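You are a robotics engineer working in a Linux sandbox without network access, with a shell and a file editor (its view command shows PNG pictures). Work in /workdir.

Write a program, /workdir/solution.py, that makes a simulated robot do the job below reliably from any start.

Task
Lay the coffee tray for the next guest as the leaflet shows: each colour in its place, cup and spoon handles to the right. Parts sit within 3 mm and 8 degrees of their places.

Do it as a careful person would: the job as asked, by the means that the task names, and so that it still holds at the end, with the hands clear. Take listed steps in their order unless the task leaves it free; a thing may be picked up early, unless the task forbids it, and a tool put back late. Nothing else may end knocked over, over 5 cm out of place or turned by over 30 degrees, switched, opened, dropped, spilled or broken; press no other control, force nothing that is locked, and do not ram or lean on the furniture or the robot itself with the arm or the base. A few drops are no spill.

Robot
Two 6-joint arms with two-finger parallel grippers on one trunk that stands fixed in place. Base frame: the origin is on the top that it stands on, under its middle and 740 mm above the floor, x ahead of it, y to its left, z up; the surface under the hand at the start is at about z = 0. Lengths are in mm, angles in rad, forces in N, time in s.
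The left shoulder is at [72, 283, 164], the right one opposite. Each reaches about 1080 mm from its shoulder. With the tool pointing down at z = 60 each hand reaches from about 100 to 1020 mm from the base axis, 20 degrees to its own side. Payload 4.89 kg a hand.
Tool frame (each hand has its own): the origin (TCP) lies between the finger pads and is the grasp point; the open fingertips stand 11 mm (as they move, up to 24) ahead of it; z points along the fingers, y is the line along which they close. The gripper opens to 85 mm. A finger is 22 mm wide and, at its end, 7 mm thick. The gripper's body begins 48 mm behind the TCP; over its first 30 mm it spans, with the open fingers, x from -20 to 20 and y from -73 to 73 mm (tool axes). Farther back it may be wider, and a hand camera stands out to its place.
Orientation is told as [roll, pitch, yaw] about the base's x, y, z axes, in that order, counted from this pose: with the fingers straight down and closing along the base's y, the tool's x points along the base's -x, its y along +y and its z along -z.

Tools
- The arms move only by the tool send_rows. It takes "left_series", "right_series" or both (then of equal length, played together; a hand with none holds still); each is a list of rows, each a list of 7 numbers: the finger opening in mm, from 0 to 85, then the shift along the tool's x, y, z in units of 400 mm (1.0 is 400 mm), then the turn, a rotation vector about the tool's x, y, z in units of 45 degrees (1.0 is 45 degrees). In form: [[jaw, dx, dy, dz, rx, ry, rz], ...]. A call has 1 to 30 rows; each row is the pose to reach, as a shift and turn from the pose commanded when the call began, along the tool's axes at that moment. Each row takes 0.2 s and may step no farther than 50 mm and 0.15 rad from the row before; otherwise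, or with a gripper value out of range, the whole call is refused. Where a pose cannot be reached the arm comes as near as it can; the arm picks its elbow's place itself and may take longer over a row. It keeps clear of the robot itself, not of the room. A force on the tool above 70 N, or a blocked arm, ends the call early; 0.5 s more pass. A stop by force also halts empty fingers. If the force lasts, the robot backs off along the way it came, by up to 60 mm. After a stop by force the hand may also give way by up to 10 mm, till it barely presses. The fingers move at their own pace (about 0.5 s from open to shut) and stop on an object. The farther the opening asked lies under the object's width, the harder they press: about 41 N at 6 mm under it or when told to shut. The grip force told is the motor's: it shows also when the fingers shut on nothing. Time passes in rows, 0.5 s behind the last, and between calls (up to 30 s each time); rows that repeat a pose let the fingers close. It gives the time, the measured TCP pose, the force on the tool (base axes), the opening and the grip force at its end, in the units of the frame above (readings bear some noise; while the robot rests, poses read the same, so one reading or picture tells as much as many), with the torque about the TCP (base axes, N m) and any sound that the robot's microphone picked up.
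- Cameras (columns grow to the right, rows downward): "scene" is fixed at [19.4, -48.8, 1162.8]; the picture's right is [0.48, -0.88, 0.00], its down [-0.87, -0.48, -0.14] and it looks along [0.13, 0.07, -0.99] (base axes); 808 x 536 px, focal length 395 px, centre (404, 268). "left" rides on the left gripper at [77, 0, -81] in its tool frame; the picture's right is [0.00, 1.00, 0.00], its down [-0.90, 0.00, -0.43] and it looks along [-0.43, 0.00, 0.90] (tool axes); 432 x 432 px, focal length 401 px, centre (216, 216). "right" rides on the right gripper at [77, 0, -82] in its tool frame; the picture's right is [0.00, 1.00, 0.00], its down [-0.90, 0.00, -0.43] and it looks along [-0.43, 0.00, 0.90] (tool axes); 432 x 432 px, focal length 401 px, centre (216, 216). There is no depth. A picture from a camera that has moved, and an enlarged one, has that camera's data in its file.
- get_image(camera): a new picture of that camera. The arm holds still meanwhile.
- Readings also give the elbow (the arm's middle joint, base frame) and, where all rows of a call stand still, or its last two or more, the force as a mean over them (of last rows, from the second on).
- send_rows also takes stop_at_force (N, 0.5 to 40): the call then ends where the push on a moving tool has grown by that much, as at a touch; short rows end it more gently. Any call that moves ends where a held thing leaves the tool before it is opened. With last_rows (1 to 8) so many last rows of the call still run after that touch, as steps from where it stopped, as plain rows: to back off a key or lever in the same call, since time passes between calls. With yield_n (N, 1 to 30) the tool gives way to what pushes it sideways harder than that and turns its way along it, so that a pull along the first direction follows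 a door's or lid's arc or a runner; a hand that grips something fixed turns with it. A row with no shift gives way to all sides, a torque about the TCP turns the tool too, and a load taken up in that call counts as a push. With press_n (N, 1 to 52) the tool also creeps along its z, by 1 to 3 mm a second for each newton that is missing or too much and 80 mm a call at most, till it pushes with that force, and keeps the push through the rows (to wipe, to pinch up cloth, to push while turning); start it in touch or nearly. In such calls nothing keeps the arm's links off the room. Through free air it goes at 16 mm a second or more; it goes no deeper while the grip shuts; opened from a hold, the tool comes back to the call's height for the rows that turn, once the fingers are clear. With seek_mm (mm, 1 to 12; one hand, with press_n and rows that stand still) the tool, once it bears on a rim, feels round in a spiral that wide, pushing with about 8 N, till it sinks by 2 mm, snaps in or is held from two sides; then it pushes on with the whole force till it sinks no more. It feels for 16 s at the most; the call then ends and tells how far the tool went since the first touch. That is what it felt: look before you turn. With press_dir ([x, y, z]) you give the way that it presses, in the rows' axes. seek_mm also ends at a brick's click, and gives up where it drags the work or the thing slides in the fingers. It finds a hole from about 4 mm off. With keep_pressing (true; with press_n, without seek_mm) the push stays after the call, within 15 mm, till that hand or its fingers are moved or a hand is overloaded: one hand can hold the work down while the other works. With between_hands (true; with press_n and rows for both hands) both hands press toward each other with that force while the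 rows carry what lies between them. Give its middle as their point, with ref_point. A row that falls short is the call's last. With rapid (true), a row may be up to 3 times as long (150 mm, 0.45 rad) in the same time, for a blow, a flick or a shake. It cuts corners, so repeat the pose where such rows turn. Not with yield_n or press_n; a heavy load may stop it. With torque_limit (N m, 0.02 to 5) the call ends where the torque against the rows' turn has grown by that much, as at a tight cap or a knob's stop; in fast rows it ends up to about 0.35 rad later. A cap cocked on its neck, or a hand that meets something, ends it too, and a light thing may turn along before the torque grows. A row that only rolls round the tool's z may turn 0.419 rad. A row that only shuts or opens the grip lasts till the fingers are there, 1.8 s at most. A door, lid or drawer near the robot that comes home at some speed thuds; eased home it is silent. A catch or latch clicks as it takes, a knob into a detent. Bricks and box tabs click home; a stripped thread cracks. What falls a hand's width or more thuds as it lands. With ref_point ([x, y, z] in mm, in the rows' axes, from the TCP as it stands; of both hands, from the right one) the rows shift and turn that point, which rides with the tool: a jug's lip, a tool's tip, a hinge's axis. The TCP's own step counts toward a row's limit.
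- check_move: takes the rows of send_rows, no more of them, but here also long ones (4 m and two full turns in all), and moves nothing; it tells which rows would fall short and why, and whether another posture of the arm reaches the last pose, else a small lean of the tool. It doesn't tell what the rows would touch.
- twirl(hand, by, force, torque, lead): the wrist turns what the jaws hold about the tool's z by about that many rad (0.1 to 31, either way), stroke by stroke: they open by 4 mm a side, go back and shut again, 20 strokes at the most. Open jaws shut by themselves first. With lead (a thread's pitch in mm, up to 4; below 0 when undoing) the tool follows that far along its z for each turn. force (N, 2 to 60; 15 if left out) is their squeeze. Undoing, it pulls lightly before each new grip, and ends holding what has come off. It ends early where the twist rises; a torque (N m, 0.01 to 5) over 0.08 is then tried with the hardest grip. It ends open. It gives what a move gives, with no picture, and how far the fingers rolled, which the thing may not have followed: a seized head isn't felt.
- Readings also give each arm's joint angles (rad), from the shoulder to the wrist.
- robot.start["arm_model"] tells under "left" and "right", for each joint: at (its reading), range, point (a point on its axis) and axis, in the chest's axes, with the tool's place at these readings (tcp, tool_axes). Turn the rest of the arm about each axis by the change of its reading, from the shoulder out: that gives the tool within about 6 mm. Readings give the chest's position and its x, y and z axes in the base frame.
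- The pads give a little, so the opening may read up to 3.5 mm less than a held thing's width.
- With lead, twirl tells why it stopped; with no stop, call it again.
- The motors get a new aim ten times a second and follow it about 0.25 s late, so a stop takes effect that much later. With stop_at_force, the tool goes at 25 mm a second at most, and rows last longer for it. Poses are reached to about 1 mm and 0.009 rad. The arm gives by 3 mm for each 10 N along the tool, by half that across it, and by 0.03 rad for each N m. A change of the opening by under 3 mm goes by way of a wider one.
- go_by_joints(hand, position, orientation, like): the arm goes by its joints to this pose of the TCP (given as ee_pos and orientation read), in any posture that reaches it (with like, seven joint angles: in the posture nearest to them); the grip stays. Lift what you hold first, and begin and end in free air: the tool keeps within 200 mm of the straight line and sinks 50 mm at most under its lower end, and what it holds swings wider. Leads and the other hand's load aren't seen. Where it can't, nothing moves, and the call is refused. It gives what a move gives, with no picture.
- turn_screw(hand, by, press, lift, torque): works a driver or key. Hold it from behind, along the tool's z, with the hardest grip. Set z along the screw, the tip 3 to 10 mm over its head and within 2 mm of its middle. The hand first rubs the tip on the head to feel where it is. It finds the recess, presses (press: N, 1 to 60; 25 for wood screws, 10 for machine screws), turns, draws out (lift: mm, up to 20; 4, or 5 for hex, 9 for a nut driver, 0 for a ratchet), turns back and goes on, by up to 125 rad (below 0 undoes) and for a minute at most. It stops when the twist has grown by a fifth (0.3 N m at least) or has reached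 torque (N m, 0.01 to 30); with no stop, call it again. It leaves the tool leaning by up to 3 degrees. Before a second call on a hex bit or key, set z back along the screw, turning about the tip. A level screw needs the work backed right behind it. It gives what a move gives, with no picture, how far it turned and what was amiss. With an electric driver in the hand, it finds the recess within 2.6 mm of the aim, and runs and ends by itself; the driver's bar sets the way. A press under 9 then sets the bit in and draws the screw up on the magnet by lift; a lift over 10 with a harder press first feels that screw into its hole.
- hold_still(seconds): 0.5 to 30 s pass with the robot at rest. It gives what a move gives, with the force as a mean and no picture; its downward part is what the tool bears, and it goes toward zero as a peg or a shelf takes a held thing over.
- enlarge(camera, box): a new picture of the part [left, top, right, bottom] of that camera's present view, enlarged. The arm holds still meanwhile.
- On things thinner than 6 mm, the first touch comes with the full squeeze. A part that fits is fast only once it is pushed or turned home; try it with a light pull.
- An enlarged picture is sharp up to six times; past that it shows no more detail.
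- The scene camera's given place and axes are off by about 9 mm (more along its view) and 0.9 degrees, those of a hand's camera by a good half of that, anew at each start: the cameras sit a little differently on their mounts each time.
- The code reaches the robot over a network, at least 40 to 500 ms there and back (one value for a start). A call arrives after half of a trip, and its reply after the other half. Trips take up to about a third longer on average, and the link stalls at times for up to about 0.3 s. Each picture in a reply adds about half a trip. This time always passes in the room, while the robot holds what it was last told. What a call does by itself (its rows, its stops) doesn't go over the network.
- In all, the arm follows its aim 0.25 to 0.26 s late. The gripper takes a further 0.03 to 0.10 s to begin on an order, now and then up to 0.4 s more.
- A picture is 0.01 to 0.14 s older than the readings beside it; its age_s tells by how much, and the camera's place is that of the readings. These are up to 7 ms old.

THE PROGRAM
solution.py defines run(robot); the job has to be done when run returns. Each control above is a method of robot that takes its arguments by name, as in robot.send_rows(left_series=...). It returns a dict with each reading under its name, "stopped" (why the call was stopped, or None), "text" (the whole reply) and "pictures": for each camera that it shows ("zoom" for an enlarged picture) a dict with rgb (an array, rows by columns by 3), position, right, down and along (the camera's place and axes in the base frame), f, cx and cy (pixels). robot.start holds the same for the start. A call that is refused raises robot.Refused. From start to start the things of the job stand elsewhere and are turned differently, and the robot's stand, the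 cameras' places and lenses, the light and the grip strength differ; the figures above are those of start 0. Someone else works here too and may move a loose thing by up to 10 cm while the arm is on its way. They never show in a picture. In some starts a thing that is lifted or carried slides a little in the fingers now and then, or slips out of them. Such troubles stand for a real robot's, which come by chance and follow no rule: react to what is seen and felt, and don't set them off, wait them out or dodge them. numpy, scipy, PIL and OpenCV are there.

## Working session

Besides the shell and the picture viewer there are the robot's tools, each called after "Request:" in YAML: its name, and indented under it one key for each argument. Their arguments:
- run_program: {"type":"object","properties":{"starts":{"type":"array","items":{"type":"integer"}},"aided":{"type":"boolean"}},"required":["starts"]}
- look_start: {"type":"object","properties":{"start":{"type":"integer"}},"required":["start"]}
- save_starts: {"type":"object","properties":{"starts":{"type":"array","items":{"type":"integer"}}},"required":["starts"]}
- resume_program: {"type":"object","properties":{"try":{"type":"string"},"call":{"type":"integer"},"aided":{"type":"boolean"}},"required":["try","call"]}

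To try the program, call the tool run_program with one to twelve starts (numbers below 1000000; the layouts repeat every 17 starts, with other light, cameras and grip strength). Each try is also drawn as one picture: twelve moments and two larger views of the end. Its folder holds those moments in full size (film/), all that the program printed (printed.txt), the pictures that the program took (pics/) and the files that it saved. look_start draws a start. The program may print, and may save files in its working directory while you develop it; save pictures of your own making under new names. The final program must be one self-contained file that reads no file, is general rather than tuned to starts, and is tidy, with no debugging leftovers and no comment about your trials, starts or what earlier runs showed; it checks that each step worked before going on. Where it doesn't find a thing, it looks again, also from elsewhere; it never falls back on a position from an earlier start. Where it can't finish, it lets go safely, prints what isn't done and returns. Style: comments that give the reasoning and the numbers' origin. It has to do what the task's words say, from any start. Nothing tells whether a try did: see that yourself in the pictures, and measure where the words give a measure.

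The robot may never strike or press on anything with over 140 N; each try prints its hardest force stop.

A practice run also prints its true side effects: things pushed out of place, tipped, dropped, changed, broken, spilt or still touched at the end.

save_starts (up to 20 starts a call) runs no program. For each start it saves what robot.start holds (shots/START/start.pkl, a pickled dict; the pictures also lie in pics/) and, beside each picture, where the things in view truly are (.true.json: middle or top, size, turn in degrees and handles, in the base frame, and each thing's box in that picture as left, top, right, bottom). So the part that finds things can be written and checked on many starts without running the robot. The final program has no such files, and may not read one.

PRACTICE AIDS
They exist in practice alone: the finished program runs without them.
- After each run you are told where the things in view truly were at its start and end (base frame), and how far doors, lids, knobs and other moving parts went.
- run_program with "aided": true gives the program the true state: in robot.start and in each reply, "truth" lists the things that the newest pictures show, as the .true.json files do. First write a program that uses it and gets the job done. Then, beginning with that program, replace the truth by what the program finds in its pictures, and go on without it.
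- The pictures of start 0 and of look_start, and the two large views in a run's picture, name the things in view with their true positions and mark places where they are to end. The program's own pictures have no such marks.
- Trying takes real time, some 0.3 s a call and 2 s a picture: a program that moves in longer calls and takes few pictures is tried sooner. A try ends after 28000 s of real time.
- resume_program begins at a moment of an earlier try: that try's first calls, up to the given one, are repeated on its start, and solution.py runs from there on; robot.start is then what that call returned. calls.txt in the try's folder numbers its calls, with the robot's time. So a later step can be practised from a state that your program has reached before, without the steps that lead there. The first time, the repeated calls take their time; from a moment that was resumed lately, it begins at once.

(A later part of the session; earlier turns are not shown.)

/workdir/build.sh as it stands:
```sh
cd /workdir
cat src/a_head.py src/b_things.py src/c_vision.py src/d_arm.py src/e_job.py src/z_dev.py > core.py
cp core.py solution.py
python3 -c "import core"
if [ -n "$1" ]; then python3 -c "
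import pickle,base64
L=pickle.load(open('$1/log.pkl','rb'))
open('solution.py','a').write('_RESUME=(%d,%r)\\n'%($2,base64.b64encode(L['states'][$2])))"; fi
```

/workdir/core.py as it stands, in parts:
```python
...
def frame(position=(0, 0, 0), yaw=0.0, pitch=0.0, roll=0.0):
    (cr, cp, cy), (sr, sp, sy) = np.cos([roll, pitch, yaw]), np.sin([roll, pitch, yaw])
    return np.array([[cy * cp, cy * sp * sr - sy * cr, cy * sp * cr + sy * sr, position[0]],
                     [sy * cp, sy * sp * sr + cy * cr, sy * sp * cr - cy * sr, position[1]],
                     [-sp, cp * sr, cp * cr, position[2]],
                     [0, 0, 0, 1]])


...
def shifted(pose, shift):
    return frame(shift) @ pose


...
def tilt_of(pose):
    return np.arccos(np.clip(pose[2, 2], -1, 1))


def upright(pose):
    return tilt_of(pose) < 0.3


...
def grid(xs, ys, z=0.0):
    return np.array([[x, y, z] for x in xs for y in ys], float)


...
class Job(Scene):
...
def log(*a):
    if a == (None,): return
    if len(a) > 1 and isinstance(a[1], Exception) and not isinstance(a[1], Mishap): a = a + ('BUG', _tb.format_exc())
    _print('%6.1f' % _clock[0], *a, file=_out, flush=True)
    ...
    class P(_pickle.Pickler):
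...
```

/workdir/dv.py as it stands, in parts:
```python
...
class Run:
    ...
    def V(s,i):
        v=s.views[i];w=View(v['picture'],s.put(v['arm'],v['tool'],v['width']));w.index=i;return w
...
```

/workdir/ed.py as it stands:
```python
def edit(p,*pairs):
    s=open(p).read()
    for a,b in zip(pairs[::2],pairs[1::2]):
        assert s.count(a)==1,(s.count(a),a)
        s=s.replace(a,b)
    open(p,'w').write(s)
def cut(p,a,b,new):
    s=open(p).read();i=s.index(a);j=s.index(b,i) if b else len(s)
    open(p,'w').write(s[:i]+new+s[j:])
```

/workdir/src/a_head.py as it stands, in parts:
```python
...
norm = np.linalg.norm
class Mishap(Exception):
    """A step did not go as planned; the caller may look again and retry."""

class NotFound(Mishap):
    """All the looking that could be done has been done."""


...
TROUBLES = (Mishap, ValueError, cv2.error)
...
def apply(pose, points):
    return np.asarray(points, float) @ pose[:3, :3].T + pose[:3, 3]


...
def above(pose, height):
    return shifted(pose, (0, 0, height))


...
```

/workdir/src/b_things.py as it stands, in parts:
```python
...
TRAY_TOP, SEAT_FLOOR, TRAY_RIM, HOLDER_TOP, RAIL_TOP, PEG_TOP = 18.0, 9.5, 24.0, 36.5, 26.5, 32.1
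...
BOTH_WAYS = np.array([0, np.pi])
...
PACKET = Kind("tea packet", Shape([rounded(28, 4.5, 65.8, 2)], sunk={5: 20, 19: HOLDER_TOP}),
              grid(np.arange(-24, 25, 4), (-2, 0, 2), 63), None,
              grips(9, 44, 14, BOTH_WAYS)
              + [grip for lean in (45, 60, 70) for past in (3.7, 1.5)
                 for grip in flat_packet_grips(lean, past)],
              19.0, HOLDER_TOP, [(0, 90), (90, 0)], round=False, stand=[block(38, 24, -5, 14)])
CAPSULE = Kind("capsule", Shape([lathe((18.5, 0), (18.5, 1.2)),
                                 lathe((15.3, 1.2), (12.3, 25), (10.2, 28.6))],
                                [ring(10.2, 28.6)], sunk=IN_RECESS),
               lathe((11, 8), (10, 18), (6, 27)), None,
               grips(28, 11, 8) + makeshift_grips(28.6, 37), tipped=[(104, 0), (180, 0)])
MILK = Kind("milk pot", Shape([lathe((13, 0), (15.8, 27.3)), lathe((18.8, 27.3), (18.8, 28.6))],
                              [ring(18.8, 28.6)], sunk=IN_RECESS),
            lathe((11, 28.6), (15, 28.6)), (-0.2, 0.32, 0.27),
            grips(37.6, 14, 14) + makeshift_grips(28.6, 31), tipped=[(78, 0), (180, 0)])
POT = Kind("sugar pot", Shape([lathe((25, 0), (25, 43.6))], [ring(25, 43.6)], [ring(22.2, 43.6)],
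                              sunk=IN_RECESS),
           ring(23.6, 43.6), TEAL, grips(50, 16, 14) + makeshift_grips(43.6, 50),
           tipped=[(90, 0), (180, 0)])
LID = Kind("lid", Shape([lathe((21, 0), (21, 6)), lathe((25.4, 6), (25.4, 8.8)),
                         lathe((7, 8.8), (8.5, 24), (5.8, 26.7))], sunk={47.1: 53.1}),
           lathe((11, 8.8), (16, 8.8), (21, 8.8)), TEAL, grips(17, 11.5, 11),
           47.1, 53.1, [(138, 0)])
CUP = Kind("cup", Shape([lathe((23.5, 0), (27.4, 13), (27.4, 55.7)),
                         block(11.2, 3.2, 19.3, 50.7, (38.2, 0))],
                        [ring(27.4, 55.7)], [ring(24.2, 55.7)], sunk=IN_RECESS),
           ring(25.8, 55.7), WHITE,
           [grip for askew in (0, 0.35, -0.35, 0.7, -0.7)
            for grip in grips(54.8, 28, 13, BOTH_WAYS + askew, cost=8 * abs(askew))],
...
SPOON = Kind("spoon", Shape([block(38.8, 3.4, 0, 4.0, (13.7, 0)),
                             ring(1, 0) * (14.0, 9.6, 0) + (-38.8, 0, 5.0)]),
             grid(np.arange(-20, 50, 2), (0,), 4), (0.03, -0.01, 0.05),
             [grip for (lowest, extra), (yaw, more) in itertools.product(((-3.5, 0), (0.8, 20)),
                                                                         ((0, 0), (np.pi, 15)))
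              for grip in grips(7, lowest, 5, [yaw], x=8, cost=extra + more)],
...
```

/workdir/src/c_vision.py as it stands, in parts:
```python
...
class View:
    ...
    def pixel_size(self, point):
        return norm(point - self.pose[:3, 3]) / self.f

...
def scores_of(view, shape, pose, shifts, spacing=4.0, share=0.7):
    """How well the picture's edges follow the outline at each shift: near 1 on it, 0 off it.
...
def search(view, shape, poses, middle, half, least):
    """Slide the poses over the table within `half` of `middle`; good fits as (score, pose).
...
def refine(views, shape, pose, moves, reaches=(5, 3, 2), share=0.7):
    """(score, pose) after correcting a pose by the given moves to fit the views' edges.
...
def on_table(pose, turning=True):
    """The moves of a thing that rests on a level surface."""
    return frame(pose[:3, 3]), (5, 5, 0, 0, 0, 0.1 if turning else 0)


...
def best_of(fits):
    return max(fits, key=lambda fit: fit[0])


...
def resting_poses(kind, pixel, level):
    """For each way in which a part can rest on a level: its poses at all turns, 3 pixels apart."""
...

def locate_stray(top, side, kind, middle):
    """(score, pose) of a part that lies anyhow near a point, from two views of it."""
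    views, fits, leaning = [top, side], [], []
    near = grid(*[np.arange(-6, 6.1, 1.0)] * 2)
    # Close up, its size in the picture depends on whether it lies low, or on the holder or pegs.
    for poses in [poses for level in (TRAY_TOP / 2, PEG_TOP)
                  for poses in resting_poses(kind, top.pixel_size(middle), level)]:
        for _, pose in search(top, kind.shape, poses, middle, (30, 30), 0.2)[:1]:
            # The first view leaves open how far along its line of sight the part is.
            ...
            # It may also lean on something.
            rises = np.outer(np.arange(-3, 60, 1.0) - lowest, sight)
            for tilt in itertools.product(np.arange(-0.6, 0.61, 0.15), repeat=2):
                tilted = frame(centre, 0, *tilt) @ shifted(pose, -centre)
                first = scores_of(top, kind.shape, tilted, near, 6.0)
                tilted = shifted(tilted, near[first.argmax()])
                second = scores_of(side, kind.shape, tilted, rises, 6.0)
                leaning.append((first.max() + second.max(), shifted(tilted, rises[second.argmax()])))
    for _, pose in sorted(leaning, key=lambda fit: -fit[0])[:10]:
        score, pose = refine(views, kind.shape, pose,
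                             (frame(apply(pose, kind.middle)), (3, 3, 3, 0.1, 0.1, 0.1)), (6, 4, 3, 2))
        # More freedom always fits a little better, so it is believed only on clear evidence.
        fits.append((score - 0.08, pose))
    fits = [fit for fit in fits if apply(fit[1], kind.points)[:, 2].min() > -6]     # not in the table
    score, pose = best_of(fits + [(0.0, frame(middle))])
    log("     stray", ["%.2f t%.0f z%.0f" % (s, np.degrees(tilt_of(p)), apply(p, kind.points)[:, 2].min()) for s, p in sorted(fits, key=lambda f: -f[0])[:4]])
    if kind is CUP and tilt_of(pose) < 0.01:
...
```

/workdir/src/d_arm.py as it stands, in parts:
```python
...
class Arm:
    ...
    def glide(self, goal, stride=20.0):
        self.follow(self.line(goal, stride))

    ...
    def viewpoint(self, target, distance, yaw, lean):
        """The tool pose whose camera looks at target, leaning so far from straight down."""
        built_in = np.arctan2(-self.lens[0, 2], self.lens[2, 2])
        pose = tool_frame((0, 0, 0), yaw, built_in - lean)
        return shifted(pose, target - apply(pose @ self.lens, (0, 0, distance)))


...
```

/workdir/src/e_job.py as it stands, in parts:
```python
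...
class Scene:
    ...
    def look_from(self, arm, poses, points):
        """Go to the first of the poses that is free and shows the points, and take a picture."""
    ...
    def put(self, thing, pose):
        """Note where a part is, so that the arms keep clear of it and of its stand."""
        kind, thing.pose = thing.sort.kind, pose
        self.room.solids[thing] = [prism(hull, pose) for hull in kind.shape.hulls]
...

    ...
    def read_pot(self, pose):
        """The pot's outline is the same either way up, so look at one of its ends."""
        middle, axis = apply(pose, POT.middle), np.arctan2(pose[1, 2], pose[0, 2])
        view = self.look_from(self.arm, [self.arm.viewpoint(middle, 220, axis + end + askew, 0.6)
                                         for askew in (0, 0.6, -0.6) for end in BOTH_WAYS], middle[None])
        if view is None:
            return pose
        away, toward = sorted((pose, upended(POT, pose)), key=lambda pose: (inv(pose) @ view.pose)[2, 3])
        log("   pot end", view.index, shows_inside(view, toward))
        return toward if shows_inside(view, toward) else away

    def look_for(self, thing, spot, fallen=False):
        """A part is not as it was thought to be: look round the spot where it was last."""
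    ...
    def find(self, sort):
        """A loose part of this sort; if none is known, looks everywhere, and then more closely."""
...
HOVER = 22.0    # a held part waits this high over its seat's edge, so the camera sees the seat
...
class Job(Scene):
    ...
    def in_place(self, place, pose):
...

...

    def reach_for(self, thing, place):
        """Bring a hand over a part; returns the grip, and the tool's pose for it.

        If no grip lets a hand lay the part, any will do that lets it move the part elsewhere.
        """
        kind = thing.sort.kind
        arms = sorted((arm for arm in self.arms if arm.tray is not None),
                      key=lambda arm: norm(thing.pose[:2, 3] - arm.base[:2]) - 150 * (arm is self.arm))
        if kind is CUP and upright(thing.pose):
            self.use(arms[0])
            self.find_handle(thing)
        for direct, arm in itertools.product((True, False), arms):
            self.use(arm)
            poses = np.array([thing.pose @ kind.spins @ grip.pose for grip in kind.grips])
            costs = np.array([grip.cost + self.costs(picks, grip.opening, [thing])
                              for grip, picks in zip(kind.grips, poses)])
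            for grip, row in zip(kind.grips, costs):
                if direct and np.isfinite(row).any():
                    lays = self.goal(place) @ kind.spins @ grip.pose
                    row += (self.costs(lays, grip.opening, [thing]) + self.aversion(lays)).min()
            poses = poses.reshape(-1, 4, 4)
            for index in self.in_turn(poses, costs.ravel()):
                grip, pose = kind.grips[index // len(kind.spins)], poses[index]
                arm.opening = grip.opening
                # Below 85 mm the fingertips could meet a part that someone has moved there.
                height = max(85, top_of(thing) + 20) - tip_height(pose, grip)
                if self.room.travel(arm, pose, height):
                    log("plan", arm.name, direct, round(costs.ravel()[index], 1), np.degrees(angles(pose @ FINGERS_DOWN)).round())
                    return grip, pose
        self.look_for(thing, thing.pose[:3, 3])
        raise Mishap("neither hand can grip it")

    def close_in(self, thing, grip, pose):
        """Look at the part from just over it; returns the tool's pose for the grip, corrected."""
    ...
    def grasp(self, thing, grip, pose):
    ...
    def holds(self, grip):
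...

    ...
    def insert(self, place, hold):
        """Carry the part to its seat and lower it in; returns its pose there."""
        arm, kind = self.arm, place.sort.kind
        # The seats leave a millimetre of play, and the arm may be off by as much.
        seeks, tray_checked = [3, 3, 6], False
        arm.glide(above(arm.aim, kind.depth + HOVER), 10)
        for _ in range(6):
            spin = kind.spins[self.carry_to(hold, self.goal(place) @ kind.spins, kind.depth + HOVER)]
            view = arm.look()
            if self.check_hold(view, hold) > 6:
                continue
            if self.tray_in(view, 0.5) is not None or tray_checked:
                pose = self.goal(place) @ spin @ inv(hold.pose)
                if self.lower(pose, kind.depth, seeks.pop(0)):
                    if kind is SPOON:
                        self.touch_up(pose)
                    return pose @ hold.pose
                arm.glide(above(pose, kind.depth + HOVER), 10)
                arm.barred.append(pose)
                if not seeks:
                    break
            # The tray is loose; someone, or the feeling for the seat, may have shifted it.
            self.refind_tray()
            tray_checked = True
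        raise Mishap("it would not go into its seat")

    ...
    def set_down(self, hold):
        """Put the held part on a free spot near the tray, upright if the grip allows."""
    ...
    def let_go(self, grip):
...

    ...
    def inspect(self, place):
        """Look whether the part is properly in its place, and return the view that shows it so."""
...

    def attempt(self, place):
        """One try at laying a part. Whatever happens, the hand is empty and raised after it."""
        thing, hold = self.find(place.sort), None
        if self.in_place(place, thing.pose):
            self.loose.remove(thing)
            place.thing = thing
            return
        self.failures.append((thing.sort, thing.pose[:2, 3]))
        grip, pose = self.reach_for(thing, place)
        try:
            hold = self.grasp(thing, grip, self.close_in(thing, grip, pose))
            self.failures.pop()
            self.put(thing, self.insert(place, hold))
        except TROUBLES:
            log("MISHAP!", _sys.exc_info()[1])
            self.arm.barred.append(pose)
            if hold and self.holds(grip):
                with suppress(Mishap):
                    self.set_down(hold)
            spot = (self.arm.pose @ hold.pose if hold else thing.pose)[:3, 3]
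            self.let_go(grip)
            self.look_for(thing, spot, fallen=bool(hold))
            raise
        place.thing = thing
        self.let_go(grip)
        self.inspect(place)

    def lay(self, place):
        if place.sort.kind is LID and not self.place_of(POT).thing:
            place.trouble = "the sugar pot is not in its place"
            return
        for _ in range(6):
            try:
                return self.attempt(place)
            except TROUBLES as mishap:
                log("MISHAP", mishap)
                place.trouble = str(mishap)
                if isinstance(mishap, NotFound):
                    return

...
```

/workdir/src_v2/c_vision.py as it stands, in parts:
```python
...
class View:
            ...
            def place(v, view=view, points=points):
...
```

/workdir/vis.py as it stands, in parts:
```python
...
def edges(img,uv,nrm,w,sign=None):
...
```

View /workdir/v/p133.png

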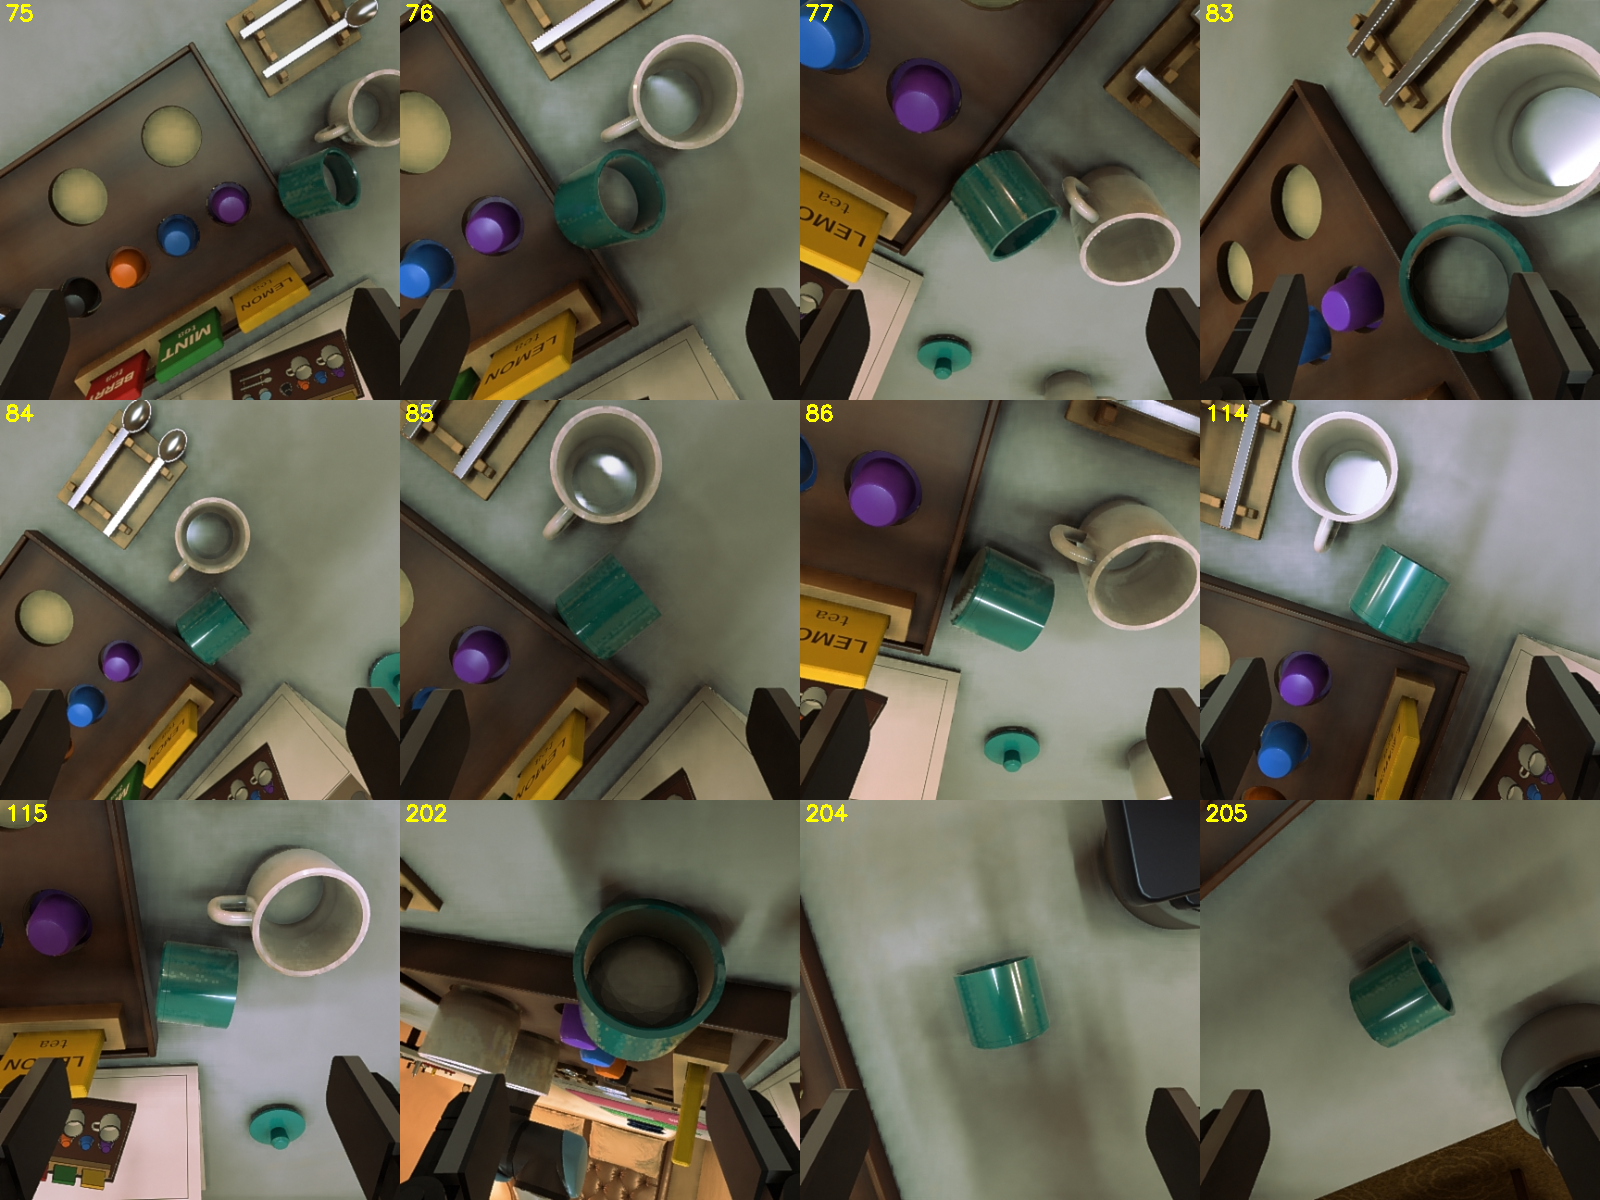

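```bash
cd /workdir && cp -r src src_v3 && python3 - <<'EOF'
from ed import *
edit('src/e_job.py',
'''        view = self.look_from(self.arm, [self.arm.viewpoint(middle, 220, axis + end + askew, 0.6)
                                         for askew in (0, 0.6, -0.6) for end in BOTH_WAYS], middle[None])
''','''        poses = [self.arm.viewpoint(middle, 220, axis + end + askew, lean)
                 for askew in (0, 0.6, -0.6) for end in BOTH_WAYS for lean in (0.15, 0.6, 0.8)]
        # The more the view runs along its axis, the deeper it goes into the mouth.
        poses.sort(key=lambda tool: -abs((tool @ self.arm.lens)[:3, 2] @ pose[:3, 2]))
        view = self.look_from(self.arm, poses, middle[None])
''',
'''        """The pot's outline is the same either way up, so look at one of its ends."""''',
'''        """The pot's outline is the same either way up, so look at one of its ends."""''',
'''class NotFound''' if False else '''    def reach_for(self, thing, place):
        """Bring a hand over a part; returns the grip, and the tool's pose for it.

        If no grip lets a hand lay the part, any will do that lets it move the part elsewhere.
        """''','''    def reach_for(self, thing, place):
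        """Bring a hand over a part; returns the grip, and the tool's pose for it.

        If no grip lets a hand lay the part in the place, or there is no place, any will do that
        lets it move the part elsewhere.
        """''',
'''        for direct, arm in itertools.product((True, False), arms):
''','''        for direct, arm in itertools.product((True, False) if place else (False,), arms):
''',
'''        self.look_for(thing, thing.pose[:3, 3])
        raise Mishap("neither hand can grip it")
''','''        raise Cramped("neither hand can grip it")
''')
cut('src/e_job.py','    def attempt(self, place):','    def lay(self, place):','''    def put_aside(self, thing, grip, hold):
        """Set the part down if the hand holds it, raise the hand, and look where the part is now."""
        if hold and self.holds(grip):
            with suppress(Mishap):
                self.set_down(hold)
        spot = (self.arm.pose @ hold.pose if hold else thing.pose)[:3, 3]
        self.let_go(grip)
        self.look_for(thing, spot, fallen=bool(hold))

    def make_room(self, thing):
        """Move the nearest loose part away from one that is hemmed in; False if none is near."""
        def apart(other):
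            return norm(other.pose[:2, 3] - thing.pose[:2, 3])

        # The open hand spans 73 mm to each side, and a cup with its handle 50. Packets and spoons
        # are best left on their stands.
        others = [other for other in self.loose
                  if other is not thing and apart(other) < 123 and not other.sort.kind.stand]
        if not others:
            return False
        other, hold = min(others, key=apart), None
        log("MAKE ROOM", other.sort.kind.name, other.pose[:3, 3])
        grip, pose = self.reach_for(other, None)
        try:
            hold = self.grasp(other, grip, self.close_in(other, grip, pose))
            self.arm.glide(above(self.arm.aim, HOVER), 10)
        finally:
            self.put_aside(other, grip, hold)
        return True

    def attempt(self, place):
        """One try at laying a part. Whatever happens, the hand is empty and raised after it."""
        thing, hold = self.find(place.sort), None
        if self.in_place(place, thing.pose):
            self.loose.remove(thing)
            place.thing = thing
            return
        self.failures.append((thing.sort, thing.pose[:2, 3]))
        try:
            grip, pose = self.reach_for(thing, place)
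        except Cramped:
            with suppress(Mishap):
                if self.make_room(thing):
                    self.failures = [failure for failure in self.failures if failure[0] is not thing.sort]
            self.look_for(thing, thing.pose[:3, 3])
            raise
        try:
            hold = self.grasp(thing, grip, self.close_in(thing, grip, pose))
            self.failures.pop()
            self.put(thing, self.insert(place, hold))
        except TROUBLES:
            log("MISHAP!", _sys.exc_info()[1])
            self.arm.barred.append(pose)
            self.put_aside(thing, grip, hold)
            raise
        place.thing = thing
        self.let_go(grip)
        self.inspect(place)

''')
edit('src/a_head.py','''class NotFound(Mishap):''','''class Cramped(Mishap):
    """There is no room for a hand round the part."""


class NotFound(Mishap):''')
edit('src/e_job.py','''        for _ in range(6):
            try:
                return self.attempt(place)''','''        for _ in range(8):
            try:
                return self.attempt(place)''')
EOF
sh build.sh; cat > t63.py <<'EOF'
from dv import *
import builtins;P=builtins.print
r=Run('runs/027_start133')
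for a,b,m in ((85,86,(406.8,257.6,34)),(106,107,(407.18,255.06,34)),(114,115,(411.19,257.94,34)),(176,177,(412.5,257.6,34))):
    top=r.V(a);m=np.array(m)
    for level in (9,PEG_TOP):
        poses=resting_poses(POT,top.pixel_size(m),level)[1]
        n=len(poses)
        P(a,level,[(round(h[0][0],2),round(np.degrees(np.arctan2(h[0][1][1,2],h[0][1][0,2]))),apply(h[0][1],POT.middle)[:2].round()) if h else None for h in (search(top,POT.shape,poses[k*n//4:(k+1)*n//4],m,(30,30),0.15) for k in range(4))])
EOF
python3 t63.py
```

```text
85 9 [(np.float64(0.44), 78, array([407., 257.])), (np.float64(0.44), 167, array([408., 253.])), (np.float64(0.43), -101, array([391., 261.])), (np.float64(0.43), -12, array([408., 254.]))]
85 32.1 [(np.float64(0.4), 0, array([381., 264.])), (np.float64(0.35), 178, array([381., 264.])), (np.float64(0.4), -104, array([386., 262.])), (np.float64(0.4), -1, array([381., 264.]))]
106 9 [(np.float64(0.46), 78, array([411., 253.])), (np.float64(0.43), 169, array([411., 260.])), (np.float64(0.51), -93, array([384., 243.])), (np.float64(0.53), -91, array([384., 242.]))]
106 32.1 [(np.float64(0.45), 81, array([403., 248.])), (np.float64(0.38), 89, array([404., 246.])), (np.float64(0.46), -96, array([381., 244.])), (np.float64(0.53), -91, array([432., 244.]))]
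114 9 [(np.float64(0.52), 79, array([409., 257.])), (np.float64(0.51), 169, array([409., 254.])), (np.float64(0.51), -103, array([422., 255.])), (np.float64(0.5), -10, array([409., 254.]))]
114 32.1 [(np.float64(0.45), 79, array([385., 263.])), (np.float64(0.45), 166, array([386., 260.])), (np.float64(0.49), -100, array([385., 263.])), (np.float64(0.45), -16, array([386., 261.]))]
176 9 [(np.float64(0.51), 79, array([409., 258.])), (np.float64(0.49), 169, array([410., 255.])), (np.float64(0.53), -100, array([426., 254.])), (np.float64(0.47), -10, array([410., 254.]))]
176 32.1 [(np.float64(0.45), 79, array([386., 263.])), (np.float64(0.43), 166, array([387., 261.])), (np.float64(0.5), -103, array([386., 263.])), (np.float64(0.45), -13, array([387., 260.]))]
```

```bash
cd /workdir && python3 - <<'EOF'
from ed import *
cut('src/c_vision.py','def locate_stray(','    for _, pose in sorted(leaning','''def sight_line(view, kind, pose):
    """The shift along the view's line of sight that lifts a part by 1 mm, and its lowest height."""
    centre = apply(pose, kind.middle)
    return (view.pose[:3, 3] - centre) / (view.pose[2, 3] - centre[2]), apply(pose, kind.points)[:, 2].min()


def stray_guesses(top, side, kind, middle):
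    """Rough poses of a part near a point: one or two for each way in which it can rest."""
    def in_both(hit):
        sight, lowest = sight_line(top, kind, hit[1])
        rises = np.outer(np.arange(-3, 60, 1.0) - lowest, sight)
        return hit[0] + scores_of(side, kind.shape, hit[1], rises, 6.0).max()

    # Close up, its size in the picture depends on whether it lies low, or on the holder or pegs.
    for level in (TRAY_TOP / 2, PEG_TOP):
        for poses in resting_poses(kind, top.pixel_size(middle), level):
            # A squarish outline also fits a quarter turn off, and along the tray's straight edges.
            hits = [hit for quarter in np.array_split(poses, min(4, len(poses)))
                    for hit in search(top, kind.shape, quarter, middle, (30, 30), 0.2)[:3]]
            if hits:
                first, second = best_of(hits), max(hits, key=in_both)
                yield first[1]
                if second is not first:
                    yield second[1]


def locate_stray(top, side, kind, middle):
    """(score, pose) of a part that lies anyhow near a point, from two views of it."""
    views, fits, leaning = [top, side], [], []
    near = grid(*[np.arange(-6, 6.1, 1.0)] * 2)
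    for pose in stray_guesses(top, side, kind, middle):
        # The first view leaves open how far along its line of sight the part is.
        centre, (sight, lowest) = apply(pose, kind.middle), sight_line(top, kind, pose)
        seats = (kind.waiting, kind.floor) if upright(pose) else ()
        for level in {0.0, TRAY_TOP, HOLDER_TOP, *seats}:
            flat = shifted(pose, sight * (level - lowest))
            fits.append(refine(views, kind.shape, flat, on_table(flat), (6, 4, 2)))
        # It may also lean on something.
        rises = np.outer(np.arange(-3, 60, 1.0) - lowest, sight)
        for tilt in itertools.product(np.arange(-0.6, 0.61, 0.15), repeat=2):
            tilted = frame(centre, 0, *tilt) @ shifted(pose, -centre)
            first = scores_of(top, kind.shape, tilted, near, 6.0)
            tilted = shifted(tilted, near[first.argmax()])
            second = scores_of(side, kind.shape, tilted, rises, 6.0)
            leaning.append((first.max() + second.max(), shifted(tilted, rises[second.argmax()])))
''')
EOF
sh build.sh; cat > t64.py <<'EOF'
from dv import *
import builtins,re,core;P=builtins.print
core.log=lambda *a:None
K={'tea packet':PACKET,'capsule':CAPSULE,'milk pot':MILK,'sugar pot':POT,'lid':LID,'cup':CUP,'spoon':SPOON}
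jobs=[]
for d in sorted(glob.glob('runs/02[3-7]_*')):
    if not os.path.exists(d+'/log.pkl'): continue
    kind=None
    for l in open(d+'/dev.txt'):
        m=re.search(r'== ([a-z ]+?)( \d)?$',l.strip())
        if m: kind=K.get(m.group(1))
        m=re.search(r'lead \d+ [\d.]+ \[(.*?)\]',l)
        if m: spot=np.array(m.group(1).split(),float)
        m=re.search(r"stray \['([\d.]+) (t\d+) (z-?\d+)",l)
        if m: old=m.groups()
        m=re.search(r'examined (\d+) (\d+) ([\d.]+) \[(.*?)\] \[(.*?)\]',l)
        if m and kind: jobs.append((d,kind,spot,int(m.group(1)),int(m.group(2)),old,m.group(4),m.group(5)))
P(len(jobs))
r=None
for d,kind,spot,a,b,old,pos,ang in jobs[int(sys.argv[1])::2]:
    if r is None or r.d!=d: r=Run(d)
    t0=time.time();s,p=locate_stray(r.V(a),r.V(b),kind,spot)
    P(d[9:],kind.name,a,'old',*old,'[%s]'%' '.join(pos.split()),'| new %.2f t%.0f z%.0f'%(s,np.degrees(tilt_of(p)),apply(p,kind.points)[:,2].min()),p[:3,3].round(1),'mid',apply(p,kind.middle).round(),'%.0fs'%(time.time()-t0),flush=True)
EOF
(python3 t64.py 0 > o1.txt 2>&1 & python3 t64.py 1 > o2.txt 2>&1; wait); cat o1.txt o2.txt | sort -k1,1 -s
```

```text
51
51
start104 spoon 79 old 0.68 t0 z0 [181.38 -69.07 0.] | new 0.68 t0 z0 [181.4 -69.1   0. ] mid [181. -69.   2.] 6s
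start104 spoon 83 old 0.25 t0 z0 [243.88 56.07 0.] | new 0.26 t51 z-2 [242.5  86.7   2.7] mid [244.  87.   4.] 7s
start104 spoon 81 old 0.70 t0 z0 [181.58 -68.09 0.] | new 0.70 t0 z0 [181.6 -68.1   0. ] mid [182. -68.   2.] 6s
start104 spoon 85 old 0.37 t42 z-6 [288.89 -141.9 -2.] | new 0.35 t42 z-6 [ 288.7 -141.9   -2. ] mid [ 289. -140.   -0.] 6s
start105 capsule 44 old 0.90 t0 z0 [233.7 -224.69 0.] | new 0.90 t0 z0 [ 233.7 -224.7    0. ] mid [ 234. -225.   14.] 7s
start108 tea packet 27 old 0.45 t90 z0 [393.89 77.31 4.5] | new 0.96 t90 z36 [347.8  37.9  41. ] mid [381.  38.  41.] 10s
start108 tea packet 31 old 0.69 t90 z37 [349.21 37.89 47.09] | new 0.95 t90 z36 [348.   37.6  41. ] mid [381.  38.  41.] 10s
start108 tea packet 37 old 0.36 t130 z-1 [372.65 13.59 3.44] | new 0.94 t90 z36 [347.4  37.9  41. ] mid [380.  37.  41.] 11s
start108 tea packet 41 old 0.50 t104 z26 [372.67 0.6 30.97] | new 0.96 t90 z36 [347.5  37.4  41. ] mid [380.  37.  41.] 12s
start108 tea packet 47 old 0.45 t78 z24 [373.48 73.14 28.95] | new 0.96 t90 z36 [347.2  37.3  41. ] mid [380.  37.  41.] 11s
start108 tea packet 51 old 0.88 t90 z37 [347.38 37.08 41.6] | new 0.95 t90 z36 [347.3  37.1  41. ] mid [380.  37.  41.] 9s
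start108 tea packet 29 old 0.39 t56 z5 [385.62 10.21 8.17] | new 0.87 t91 z36 [347.5  37.6  41.4] mid [380.  38.  41.] 10s
start108 tea packet 35 old 0.39 t0 z5 [375.46 17.67 5.] | new 0.96 t90 z36 [347.   37.5  41. ] mid [380.  37.  41.] 11s
start108 tea packet 39 old 0.42 t53 z6 [385.59 62.51 48.66] | new 0.96 t90 z36 [347.3  37.2  41. ] mid [380.  37.  41.] 11s
start108 tea packet 45 old 0.41 t90 z0 [393.76 74.34 4.5] | new 0.95 t90 z36 [347.1  37.3  41. ] mid [380.  37.  41.] 11s
start108 tea packet 49 old 0.42 t109 z10 [385.48 10.19 35.67] | new 0.93 t90 z36 [347.2  37.7  41. ] mid [380.  37.  41.] 8s
start111 spoon 75 old 0.74 t2 z-2 [405.75 -169.93 -1.2] | new 0.73 t0 z0 [ 406.3 -170.1    0. ] mid [ 406. -170.    2.] 5s
start111 spoon 79 old 0.28 t0 z0 [256.54 -255.04 0.] | new 0.31 t0 z0 [ 264.  -265.3    0. ] mid [ 264. -265.    2.] 6s
start111 spoon 71 old 0.69 t2 z-2 [404.34 -166.77 -1.07] | new 0.69 t2 z-2 [ 404.4 -166.7   -1. ] mid [ 404. -167.    1.] 7s
start111 spoon 77 old 0.35 t0 z0 [339.2 -210.46 0.] | new 0.35 t0 z0 [ 339.2 -210.5    0. ] mid [ 339. -210.    2.] 8s
start111 spoon 81 old 0.61 t0 z0 [406.53 -169.46 0.] | new 0.62 t0 z0 [ 406.7 -169.5    0. ] mid [ 407. -170.    2.] 8s
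start12 cup 71 old 0.79 t0 z10 [294.63 -24.66 9.5] | new 0.82 t0 z10 [294.6 -24.7   9.5] mid [286. -32.  37.] 55s
start128 tea packet 31 old 0.82 t0 z19 [384.82 -608.24 19.] | new 0.82 t0 z19 [ 384.8 -608.2   19. ] mid [ 385. -608.   52.] 10s
start133 milk pot 69 old 0.93 t0 z0 [240.8 -207.42 0.] | new 0.93 t0 z0 [ 240.8 -207.4    0. ] mid [ 241. -207.   14.] 7s
start133 sugar pot 79 old 0.21 t90 z18 [415.84 272.84 43.] | new 0.61 t2 z15 [363.3 313.4  15.8] mid [364. 313.  38.] 10s
start133 sugar pot 85 old 0.25 t90 z30 [382.55 239.95 54.56] | new 0.63 t90 z0 [405.9 235.   25. ] mid [410. 256.  25.] 8s
start133 sugar pot 89 old 0.50 t90 z36 [359.66 267.55 61.5] | new 0.41 t90 z0 [407.3 267.4  25. ] mid [407. 246.  25.] 8s
start133 sugar pot 108 old 0.40 t77 z-5 [412.38 271.97 19.38] | new 0.55 t90 z0 [415.5 277.8  25. ] mid [411. 256.  25.] 8s
start133 sugar pot 114 old 0.68 t90 z0 [406.22 235.58 25.] | new 0.68 t90 z0 [406.2 235.6  25. ] mid [410. 257.  25.] 8s
start133 sugar pot 119 old 0.34 t90 z0 [422.96 321.89 25.] | new 0.33 t90 z0 [423.1 321.9  25. ] mid [419. 301.  25.] 5s
start133 sugar pot 124 old 0.65 t90 z0 [406.43 235.83 25.] | new 0.65 t90 z0 [406.4 235.8  25. ] mid [411. 257.  25.] 9s
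start133 sugar pot 129 old 0.36 t90 z0 [422.75 321.73 25.] | new 0.36 t90 z0 [422.7 321.7  25. ] mid [418. 300.  25.] 5s
start133 sugar pot 165 old 0.65 t90 z0 [406.51 235.69 25.] | new 0.65 t90 z0 [406.5 235.7  25. ] mid [410. 257.  25.] 9s
start133 sugar pot 170 old 0.73 t90 z0 [407.15 235.65 25.] | new 0.74 t90 z0 [415.7 278.4  25. ] mid [411. 257.  25.] 8s
start133 sugar pot 176 old 0.40 t90 z18 [429.03 277.64 43.] | new 0.65 t90 z0 [406.4 235.7  25. ] mid [410. 257.  25.] 9s
start133 sugar pot 204 old 0.68 t91 z-2 [133.19 83.48 23.55] | new 0.68 t91 z-2 [133.3  83.4  23.7] mid [133.  62.  23.] 11s
start133 sugar pot 76 old 0.62 t42 z-2 [391.05 235.65 14.93] | new 0.63 t42 z-2 [391.1 235.7  14.9] mid [391. 250.  31.] 11s
start133 sugar pot 81 old 0.29 t90 z18 [428.14 92.74 43.] | new 0.23 t98 z35 [411.  102.4  65.8] mid [433. 102.  63.] 8s
start133 sugar pot 87 old 0.38 t165 z6 [413.6 253.9 54.49] | new 0.65 t88 z-1 [407.1 235.6  23.4] mid [411. 257.  24.] 10s
start133 sugar pot 106 old 0.37 t90 z18 [382.86 267.45 43.] | new 0.62 t90 z0 [406.5 235.   25. ] mid [411. 256.  25.] 11s
start133 sugar pot 110 old 0.69 t90 z0 [415.48 278. 25.] | new 0.69 t90 z0 [415.5 278.   25. ] mid [411. 257.  25.] 9s
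start133 sugar pot 117 old 0.30 t84 z30 [383.75 267.88 53.49] | new 0.33 t87 z43 [395.8 266.5  67.9] mid [396. 245.  69.] 8s
start133 sugar pot 121 old 0.39 t150 z2 [424.42 252.7 51.31] | new 0.65 t89 z-1 [406.8 236.   23.8] mid [411. 257.  24.] 8s
start133 sugar pot 127 old 0.33 t134 z-3 [419.36 267.71 44.49] | new 0.32 t90 z0 [409.2 272.   25. ] mid [409. 250.  25.] 9s
start133 sugar pot 147 old 0.52 t90 z36 [349.68 -294.02 61.5] | new 0.53 t90 z0 [ 345.8 -295.7   25. ] mid [ 346. -274.   25.] 8s
start133 sugar pot 168 old 0.36 t90 z31 [385.78 267.58 55.65] | new 0.33 t90 z31 [384.9 267.6  54.6] mid [385. 246.  55.] 9s
start133 sugar pot 173 old 0.31 t90 z18 [376.72 190.62 43.] | new 0.35 t116 z16 [371.5 190.4  56.9] mid [391. 191.  47.] 9s
start133 sugar pot 178 old 0.65 t90 z0 [406.45 235.06 25.] | new 0.65 t90 z0 [406.4 235.1  25. ] mid [411. 256.  25.] 8s
start138 cup 112 old 0.76 t0 z0 [406.3 427.41 0.] | new 0.81 t0 z0 [406.3 427.4   0. ] mid [401. 418.  28.] 48s
start138 capsule 80 old 0.85 t0 z0 [127. -76.9 0.] | new 0.85 t0 z0 [127.  -76.9   0. ] mid [127. -77.  14.] 6s
start17 capsule 41 old 0.88 t0 z18 [222.13 110.12 18.] | new 0.88 t0 z18 [222.1 110.1  18. ] mid [222. 110.  32.] 6s
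```

```bash
cd /workdir && sh build.sh runs/027_start133 293 && tail -c 100 solution.py; grep -n "checkpoint" runs/027_start133/dev.txt | tr '\n' ' '
```

```text
SlChLAUsChZRoG4lDED6CNzBuamRAGdVcT9tXR8CUdJRihpRhjAZmYWxsZW6Uj5Qoau8CAACQjAhzZWFyY2hlZJSPlHViLg==')
48: 184.7    checkpoint 89 60: 234.6    checkpoint 110 72: 270.3    checkpoint 129 84: 305.5    checkpoint 148 101: 361.1    checkpoint 176 113: 411.6    checkpoint 195 128: 465.5    checkpoint 215 140: 517.7    checkpoint 234 152: 554.0    checkpoint 253 174: 658.4    checkpoint 293 274:2314.6    checkpoint 672 276:2314.6    checkpoint 672 289:2373.3    checkpoint 697 302:2436.7    checkpoint 721 314:2471.2    checkpoint 740 326:2507.0    checkpoint 759 354:2532.8    checkpoint 780 376:2680.7    checkpoint 830 388:2727.0    checkpoint 850 423:2791.6    checkpoint 880 425:2791.6    checkpoint 880 
```

Request:
resume_program:
  try: "027_start133"
  call: 293
  aided: false

```text
start 133: the program ran to its end; ended at 2720 s after 650 calls; force stops 0; side effects: none; picture: runs/028_start133/film.png
truly, at the start (base frame, mm): tea packet middle [378.0, -290.0, 38.0], turned -90.0 degrees; tea packet middle [333.0, -290.0, 38.0], turned -90.0 degrees; coffee capsule middle [163.0, -47.0, 15.0], turned 77.0 degrees; coffee capsule middle [190.0, -119.0, 15.0], turned 30.0 degrees; coffee capsule middle [451.0, -200.0, 15.0], turned 106.0 degrees; coffee capsule middle [41.0, -265.0, 15.0], turned 77.0 degrees; milk pot middle [177.0, -200.0, 14.0], turned 133.0 degrees; sugar pot middle [434.0, 308.0, 22.0], turned -91.0 degrees; sugar pot lid middle [579.0, 321.0, 14.0], turned -95.0 degrees; espresso cup middle [361.0, 303.0, 28.0], turned -94.0 degrees; espresso cup middle [545.0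, 461.0, 28.0], turned 144.0 degrees; espresso spoon middle [257.0, 313.0, 15.0], turned -90.0 degrees; espresso spoon middle [293.0, 313.0, 15.0], turned -90.0 degrees; leaflet middle [594.0, 42.0, 133.0], turned -91.0 degrees; lamp shade middle [438.0, 625.0, 54.0], turned -90.0 degrees; coffee tray middle [356.0, 40.0, 19.0], turned -90.0 degrees
truly, at the end (base frame, mm): tea packet middle [438.0, 168.0, 52.0], turned -90.0 degrees; coffee capsule middle [368.0, 181.0, 24.0], turned -166.0 degrees; coffee capsule middle [367.0, 23.0, 24.0], turned 62.0 degrees; milk pot middle [353.0, -45.0, 23.0], turned -79.0 degrees; milk pot middle [353.0, -100.0, 23.0], turned 45.0 degrees; sugar pot middle [421.0, -84.0, 31.0], turned 83.0 degrees; sugar pot lid middle [421.0, -85.0, 60.0], turned -140.0 degrees; espresso cup middle [294.0, 159.0, 37.0], turned -90.0 degrees; espresso cup middle [294.0, 64.0, 37.0], turned -90.0 degrees; espresso spoon middle [303.0, -67.0, 28.0], turned -90.0 degrees; espresso spoon middle [270.0, -66.0, 28.0], turned -90.0 degrees; light bulb middle [278.0, 775.0, 36.0], turned -90.0 degrees
The tray is laid.
real 3478 cpu 1001 views 164 rss 310
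```

```bash
cd /workdir; grep -v "stray\|in hand\|checkpoint" runs/028_start133/dev.txt | cut -c1-150 | head -150
```

```text
   0.0 == sugar pot
 649.4 MISHAP the right hand fell short of its goal
 659.2 plan left True 0.1 [-15.  -0.   0.]
 661.6   close 0 0.74 0.6 [433.44 308.68   0.  ] [0.43 0.47] -90.1 
 668.5   grip 48.8 [-0.36  0.43 -0.9 ]
 680.5    call 307 send_rows STOPPED stopped in row 10 (left hand): the held thing left the tool; the commanded pose is now the measured one
 680.5 MISHAP! stopped in row 10 (left hand): the held thing left the tool; the commanded pose is now the measured one
 686.7    lead 1 0.4 [394.35 250.48  34.  ] 90
 712.6    examined 2 3 0.6 [395.74 239.61  13.68] [ -1.   0. -38.] 
 726.5    pot end 4 True
 726.5 MISHAP stopped in row 10 (left hand): the held thing left the tool; the commanded pose is now the measured one
 732.7 plan left True 1.8 [-30. -11. -33.]
 734.2   close 5 0.72 0.57 [396.88 239.    13.68] [ 1.14 -0.61] 0.2 
 738.2 MISHAP! the fingers touched something
 745.2    lead 6 0.36 [392.78 251.16  34.  ] 90
 771.8    examined 7 8 0.62 [392.04 235.68  15.31] [ -2.  -1. -42.] 
 786.5    pot end 9 True
 786.5    lead 6 0.35 [350.97 248.65  34.  ] 90
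 795.7    examined 10 11 0.57 [388.64 263.93  49.54] [ 179.    9. -142.] 
 808.1    pot end 12 True
 808.1 MISHAP the fingers touched something
 820.6 plan left True 2.4 [142.  29.  32.]
 822.2   close 13 0.68 0.65 [392.8  236.    15.31] [0.76 0.32] -1.2 
 826.4 MISHAP! the fingers touched something
 833.1    lead 14 0.47 [396.27 240.51  34.  ] 90
 868.0    examined 15 16 0.67 [390.1  264.56  47.06] [ 175.    4. -135.] 
 881.0    pot end 17 True
 881.0    lead 14 0.4 [383.7  278.57  34.  ] 90
 890.5    examined 18 19 0.57 [385.84 264.36  49.64] [-180.    8. -137.] 
 904.8    pot end 20 True
 904.8    lead 14 0.28 [371.14 241.77  34.  ] 90
 914.2    examined 21 22 0.37 [389.85 261.85  44.64] [ 179.    1. -144.] 
 914.2 MISHAP the fingers touched something
1667.7 plan left True 3.5 [-50. -20. -29.]
1669.2   close 55 0.56 0.28 [390.21 233.    16.26] [ 0.6 -0.7] -5.1 
1673.7 MISHAP! the fingers touched something
1681.0    lead 56 0.35 [345.78 251.15  34.  ] 90
1714.9    examined 57 58 0.38 [385.62 257.93  44.48] [ 179.   15. -144.] 
1714.9    lead 56 0.32 [381.17 242.39  34.  ] 90
1731.5    examined 59 60 0.55 [391.01 266.35  44.97] [ 177.   -1. -128.] 
1751.0    pot end 61 True
1751.0    lead 56 0.32 [387.43 272.77  34.  ] 90
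1760.3    examined 62 63 0.44 [387.03 260.82  52.42] [ 177.    7. -143.] 
1760.3 MISHAP the fingers touched something
1781.9 plan left True 7.6 [150.  -3.  50.]
1783.5   close 64 0.53 0.47 [388.88 231.43  18.23] [ 0.56 -0.59] -1.6 
1788.7 MISHAP! the fingers touched something
1796.4    lead 65 0.56 [393.12 241.21  34.  ] 90
1842.2    examined 66 67 0.59 [388.04 265.64  49.26] [-176.   -4. -143.] 
1855.1    pot end 68 True
1855.1    lead 65 0.38 [381.83 277.93  34.  ] 90
1863.8    examined 69 70 0.54 [387.68 265.46  48.42] [-177.   -2. -142.] 
1877.2    pot end 71 True
1877.2    lead 65 0.34 [433.6  249.98  34.  ] 90
1886.2    examined 72 73 0.04 [439.5  183.72  27.58] [-159.   71.  111.] 
1886.2    lead 65 0.24 [365.53 242.46  34.  ] 90
1902.1    examined 74 75 0.58 [387.09 238.62  14.39] [  3.   3. -38.] 
1917.3    pot end 76 True
1917.3 MISHAP the fingers touched something
1929.2 plan left True 6.5 [121.  10.  20.]
1931.0   close 77 0.68 0.55 [387.42 239.03  13.86] [-0.24  0.16] 2.6 
1938.3   grip 50.1 [ 0.83 -1.22 -0.42]
1952.0   held 78 0.84 [ 0.22  0.29 -0.04] [-0. -0. -0.] 50.1 
1952.0   tray 0.56 [-0.07  0.09] 0.02
1956.9   over [ 0.44 -0.04 11.98] [ 0.17 -0.02 11.69]
1958.9   down True [-0.16 -0.74  7.28]
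1965.1    call 589 send_rows STOPPED stopped in row 3 (left hand): it sank and bears again, or is held from two sides; the commanded pose is now the m
1965.1    call 589 SAYS ['the left tool went since the first touch: [1.3, -0.7, -7.6]']
1965.1   seek [ 0.94 -1.04  0.38]
1971.7   tray 0.97 [-0.72  0.49] -0.15
1971.7 TRAY MOVED [-0.36  0.24] -0.05
1971.7   laid sugar pot 79 0.92 0.87 [-0.54  0.86] 0.0 
1971.7 == lid
1983.3 plan left True 0.1 [-15.  -0.   0.]
1986.2   close 80 0.81 0.74 [579.36 321.02   0.  ] [0.61 0.5 ] -90.1 
1991.8   grip 16.5 [ 0.04  0.69 -0.91]
2005.1   held 81 0.7 [ 0.25 -0.53  0.53] [-0. -0. -0.] 16.5 
2005.1   tray 1.0 [-0.33  0.25] -0.14
2009.3   over [-0.24 -0.63  8.77] [-0.09 -0.24  8.91]
2012.0   down True [ 0.36 -1.43 -1.73]
2018.3   tray 0.98 [-0.29  0.07] -0.16
2018.3   laid lid 82 0.94 0.91 [ 0.05 -0.65] 0.0 
2018.3 == cup 1
2022.9   handle 83 0.89 54.2 0.5
2028.4 plan left True 1.4 [-94.  -0.   0.]
2030.3   close 84 0.72 0.71 [361.88 314.87   0.  ] [-0.24 -0.03] -93.8 
2037.2   grip 52.8 [ 0.48  0.79 -0.55]
2043.1   held 85 0.42 [ 0.42 -0.18  0.01] [-0.  0. -0.] 52.8 
2043.1   tray 0.89 [-0.15 -0.28] -0.17
2048.9   over [-0.08  0.5  11.79] [-0.03  0.2  11.61]
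2051.6   down True [-0.38  0.7  -0.31]
2057.8   tray 0.99 [-0.33 -0.1 ] -0.2
2057.8   laid cup 1 86 0.94 0.87 [-0.34  0.18] 0.2 
2057.8 == cup 2
2062.5   handle 87 0.89 88.94 1.0
2074.2 plan left True 2.1 [144.  -0.   0.]
2076.2   close 88 0.74 0.72 [553.82 455.19   0.  ] [0.14 0.22] 144.0 
2082.9   grip 52.6 [ 0.36  1.21 -0.95]
2106.8   held 89 0.46 [ 0.84 -0.24  0.12] [-0.  0. -0.] 52.6 
2106.8   tray 0.86 [-0.14  0.34] -0.13
2112.5   over [-0.16  0.25 12.08] [-0.06  0.1  11.73]
2115.5   down True [ 0.44  0.45 -0.42]
2121.7   tray 1.0 [-0.4   0.03] -0.18
2121.7   laid cup 2 90 0.94 0.8 [0.13 0.27] -0.5 
2121.7 == spoon 1
2125.9 plan left True 4.2 [-90.  15.   0.]
2129.5   close 91 0.74 0.69 [256.98 311.75  13.  ] [ 0.14 -0.31] -89.3 
2135.0   grip 8.1 [-0.38  0.74 -0.11]
2144.1   held 92 0.88 [-0.88  0.13  3.59] [ 0.  0. -0.] 8.1 
2144.1   tray 0.92 [-0.4   0.06] -0.18
2148.3   over [-0.6  -0.97  8.71] [-0.23 -0.37  8.64]
2151.0   down True [-0.4  -0.87 -1.49]
2156.8   tray 0.96 [-0.33  0.11] -0.17
2156.8   laid spoon 1 93 0.96 0.61 [-0.92 -0.27] -0.2 
2156.8 == spoon 2
2161.7 plan left True 3.9 [-90.  -0.   0.]
2165.0   close 94 0.75 0.72 [293.64 311.84  13.  ] [ 1.27 -0.24] -89.9 
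2170.4   grip 8.0 [-0.24 -0.05  0.08]
2179.4   held 95 0.78 [ 0.03 -0.18 -0.05] [-0.  0.  0.] 8.0 
2179.4   tray 0.99 [0.12 0.22] -0.15
2183.6   over [-0.81  0.19  8.65] [-0.32  0.08  8.62]
2186.2   down True [-0.31  0.19 -0.35]
2192.2   tray 0.98 [-0.08  0.5 ] -0.14
2192.2   laid spoon 2 96 0.95 0.66 [-0.26  0.65] -0.1 
2192.2 == review
2196.4   tray 1.0 [-0.55 -0.44] -0.19
2196.4   laid tea packet 1 97 0.95 0.92 [ 0.33 -0.62] 0.0 
2196.4   laid tea packet 2 97 0.82 0.7 [ 0.26 -1.21] 0.2 
2196.4   laid tea packet 3 97 0.53 0.49 [0.02 9.33] 2.4 
2200.1   tray 0.99 [-0.55  0.09] -0.2
2200.1   laid tea packet 3 98 0.86 0.81 [-0.31 -0.96] -0.3 
2200.1   laid capsule 1 98 0.0 0.0 [0. 0.] 0.0 
2203.6   tray 0.98 [-0.72  0.2 ] -0.24
2203.6   laid capsule 1 99 0.29 0.15 [-8.11  3.05] 0.0 
2206.7   tray 1.0 [-0.73 -0.56] -0.22
2206.7 TRAY MOVED [-0.36 -0.28] -0.05
2206.7   laid capsule 1 100 0.47 0.13 [-4.34  6.96] -0.0 
2209.8 MISHAP it does not sit in its place
2209.8   laid capsule 2 98 0.72 0.72 [ 1.08 -0.12] -0.0 
2209.8   laid capsule 3 98 0.96 0.91 [0.02 1.45] -0.0 
2209.8   laid capsule 4 98 0.46 0.13 [2.48 8.07] -0.0 
2224.4   tray 0.85 [-0.14  0.53] -0.21
2224.4   laid capsule 4 102 0.38 0.11 [5.29 1.82] -0.0 
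2227.7   tray 0.97 [0.09 0.61] -0.23
2227.7   laid capsule 4 103 0.49 0.15 [-3.66  6.69] -0.0 
2230.9    lead 104 0.47 [291.12 -68.49  23.78] 104
2249.1    examined 105 106 0.18 [285.51 -65.49  65.1 ] [-180.    0.  180.] 
2249.1    lead 104 0.36 [449.61 140.09  23.78] 104
2263.2    examined 107 108 0.19 [428.25 133.09  54.74] [179.  76. 180.] 
2263.2    lead 104 0.36 [261.06 -69.75  23.78] 104
```

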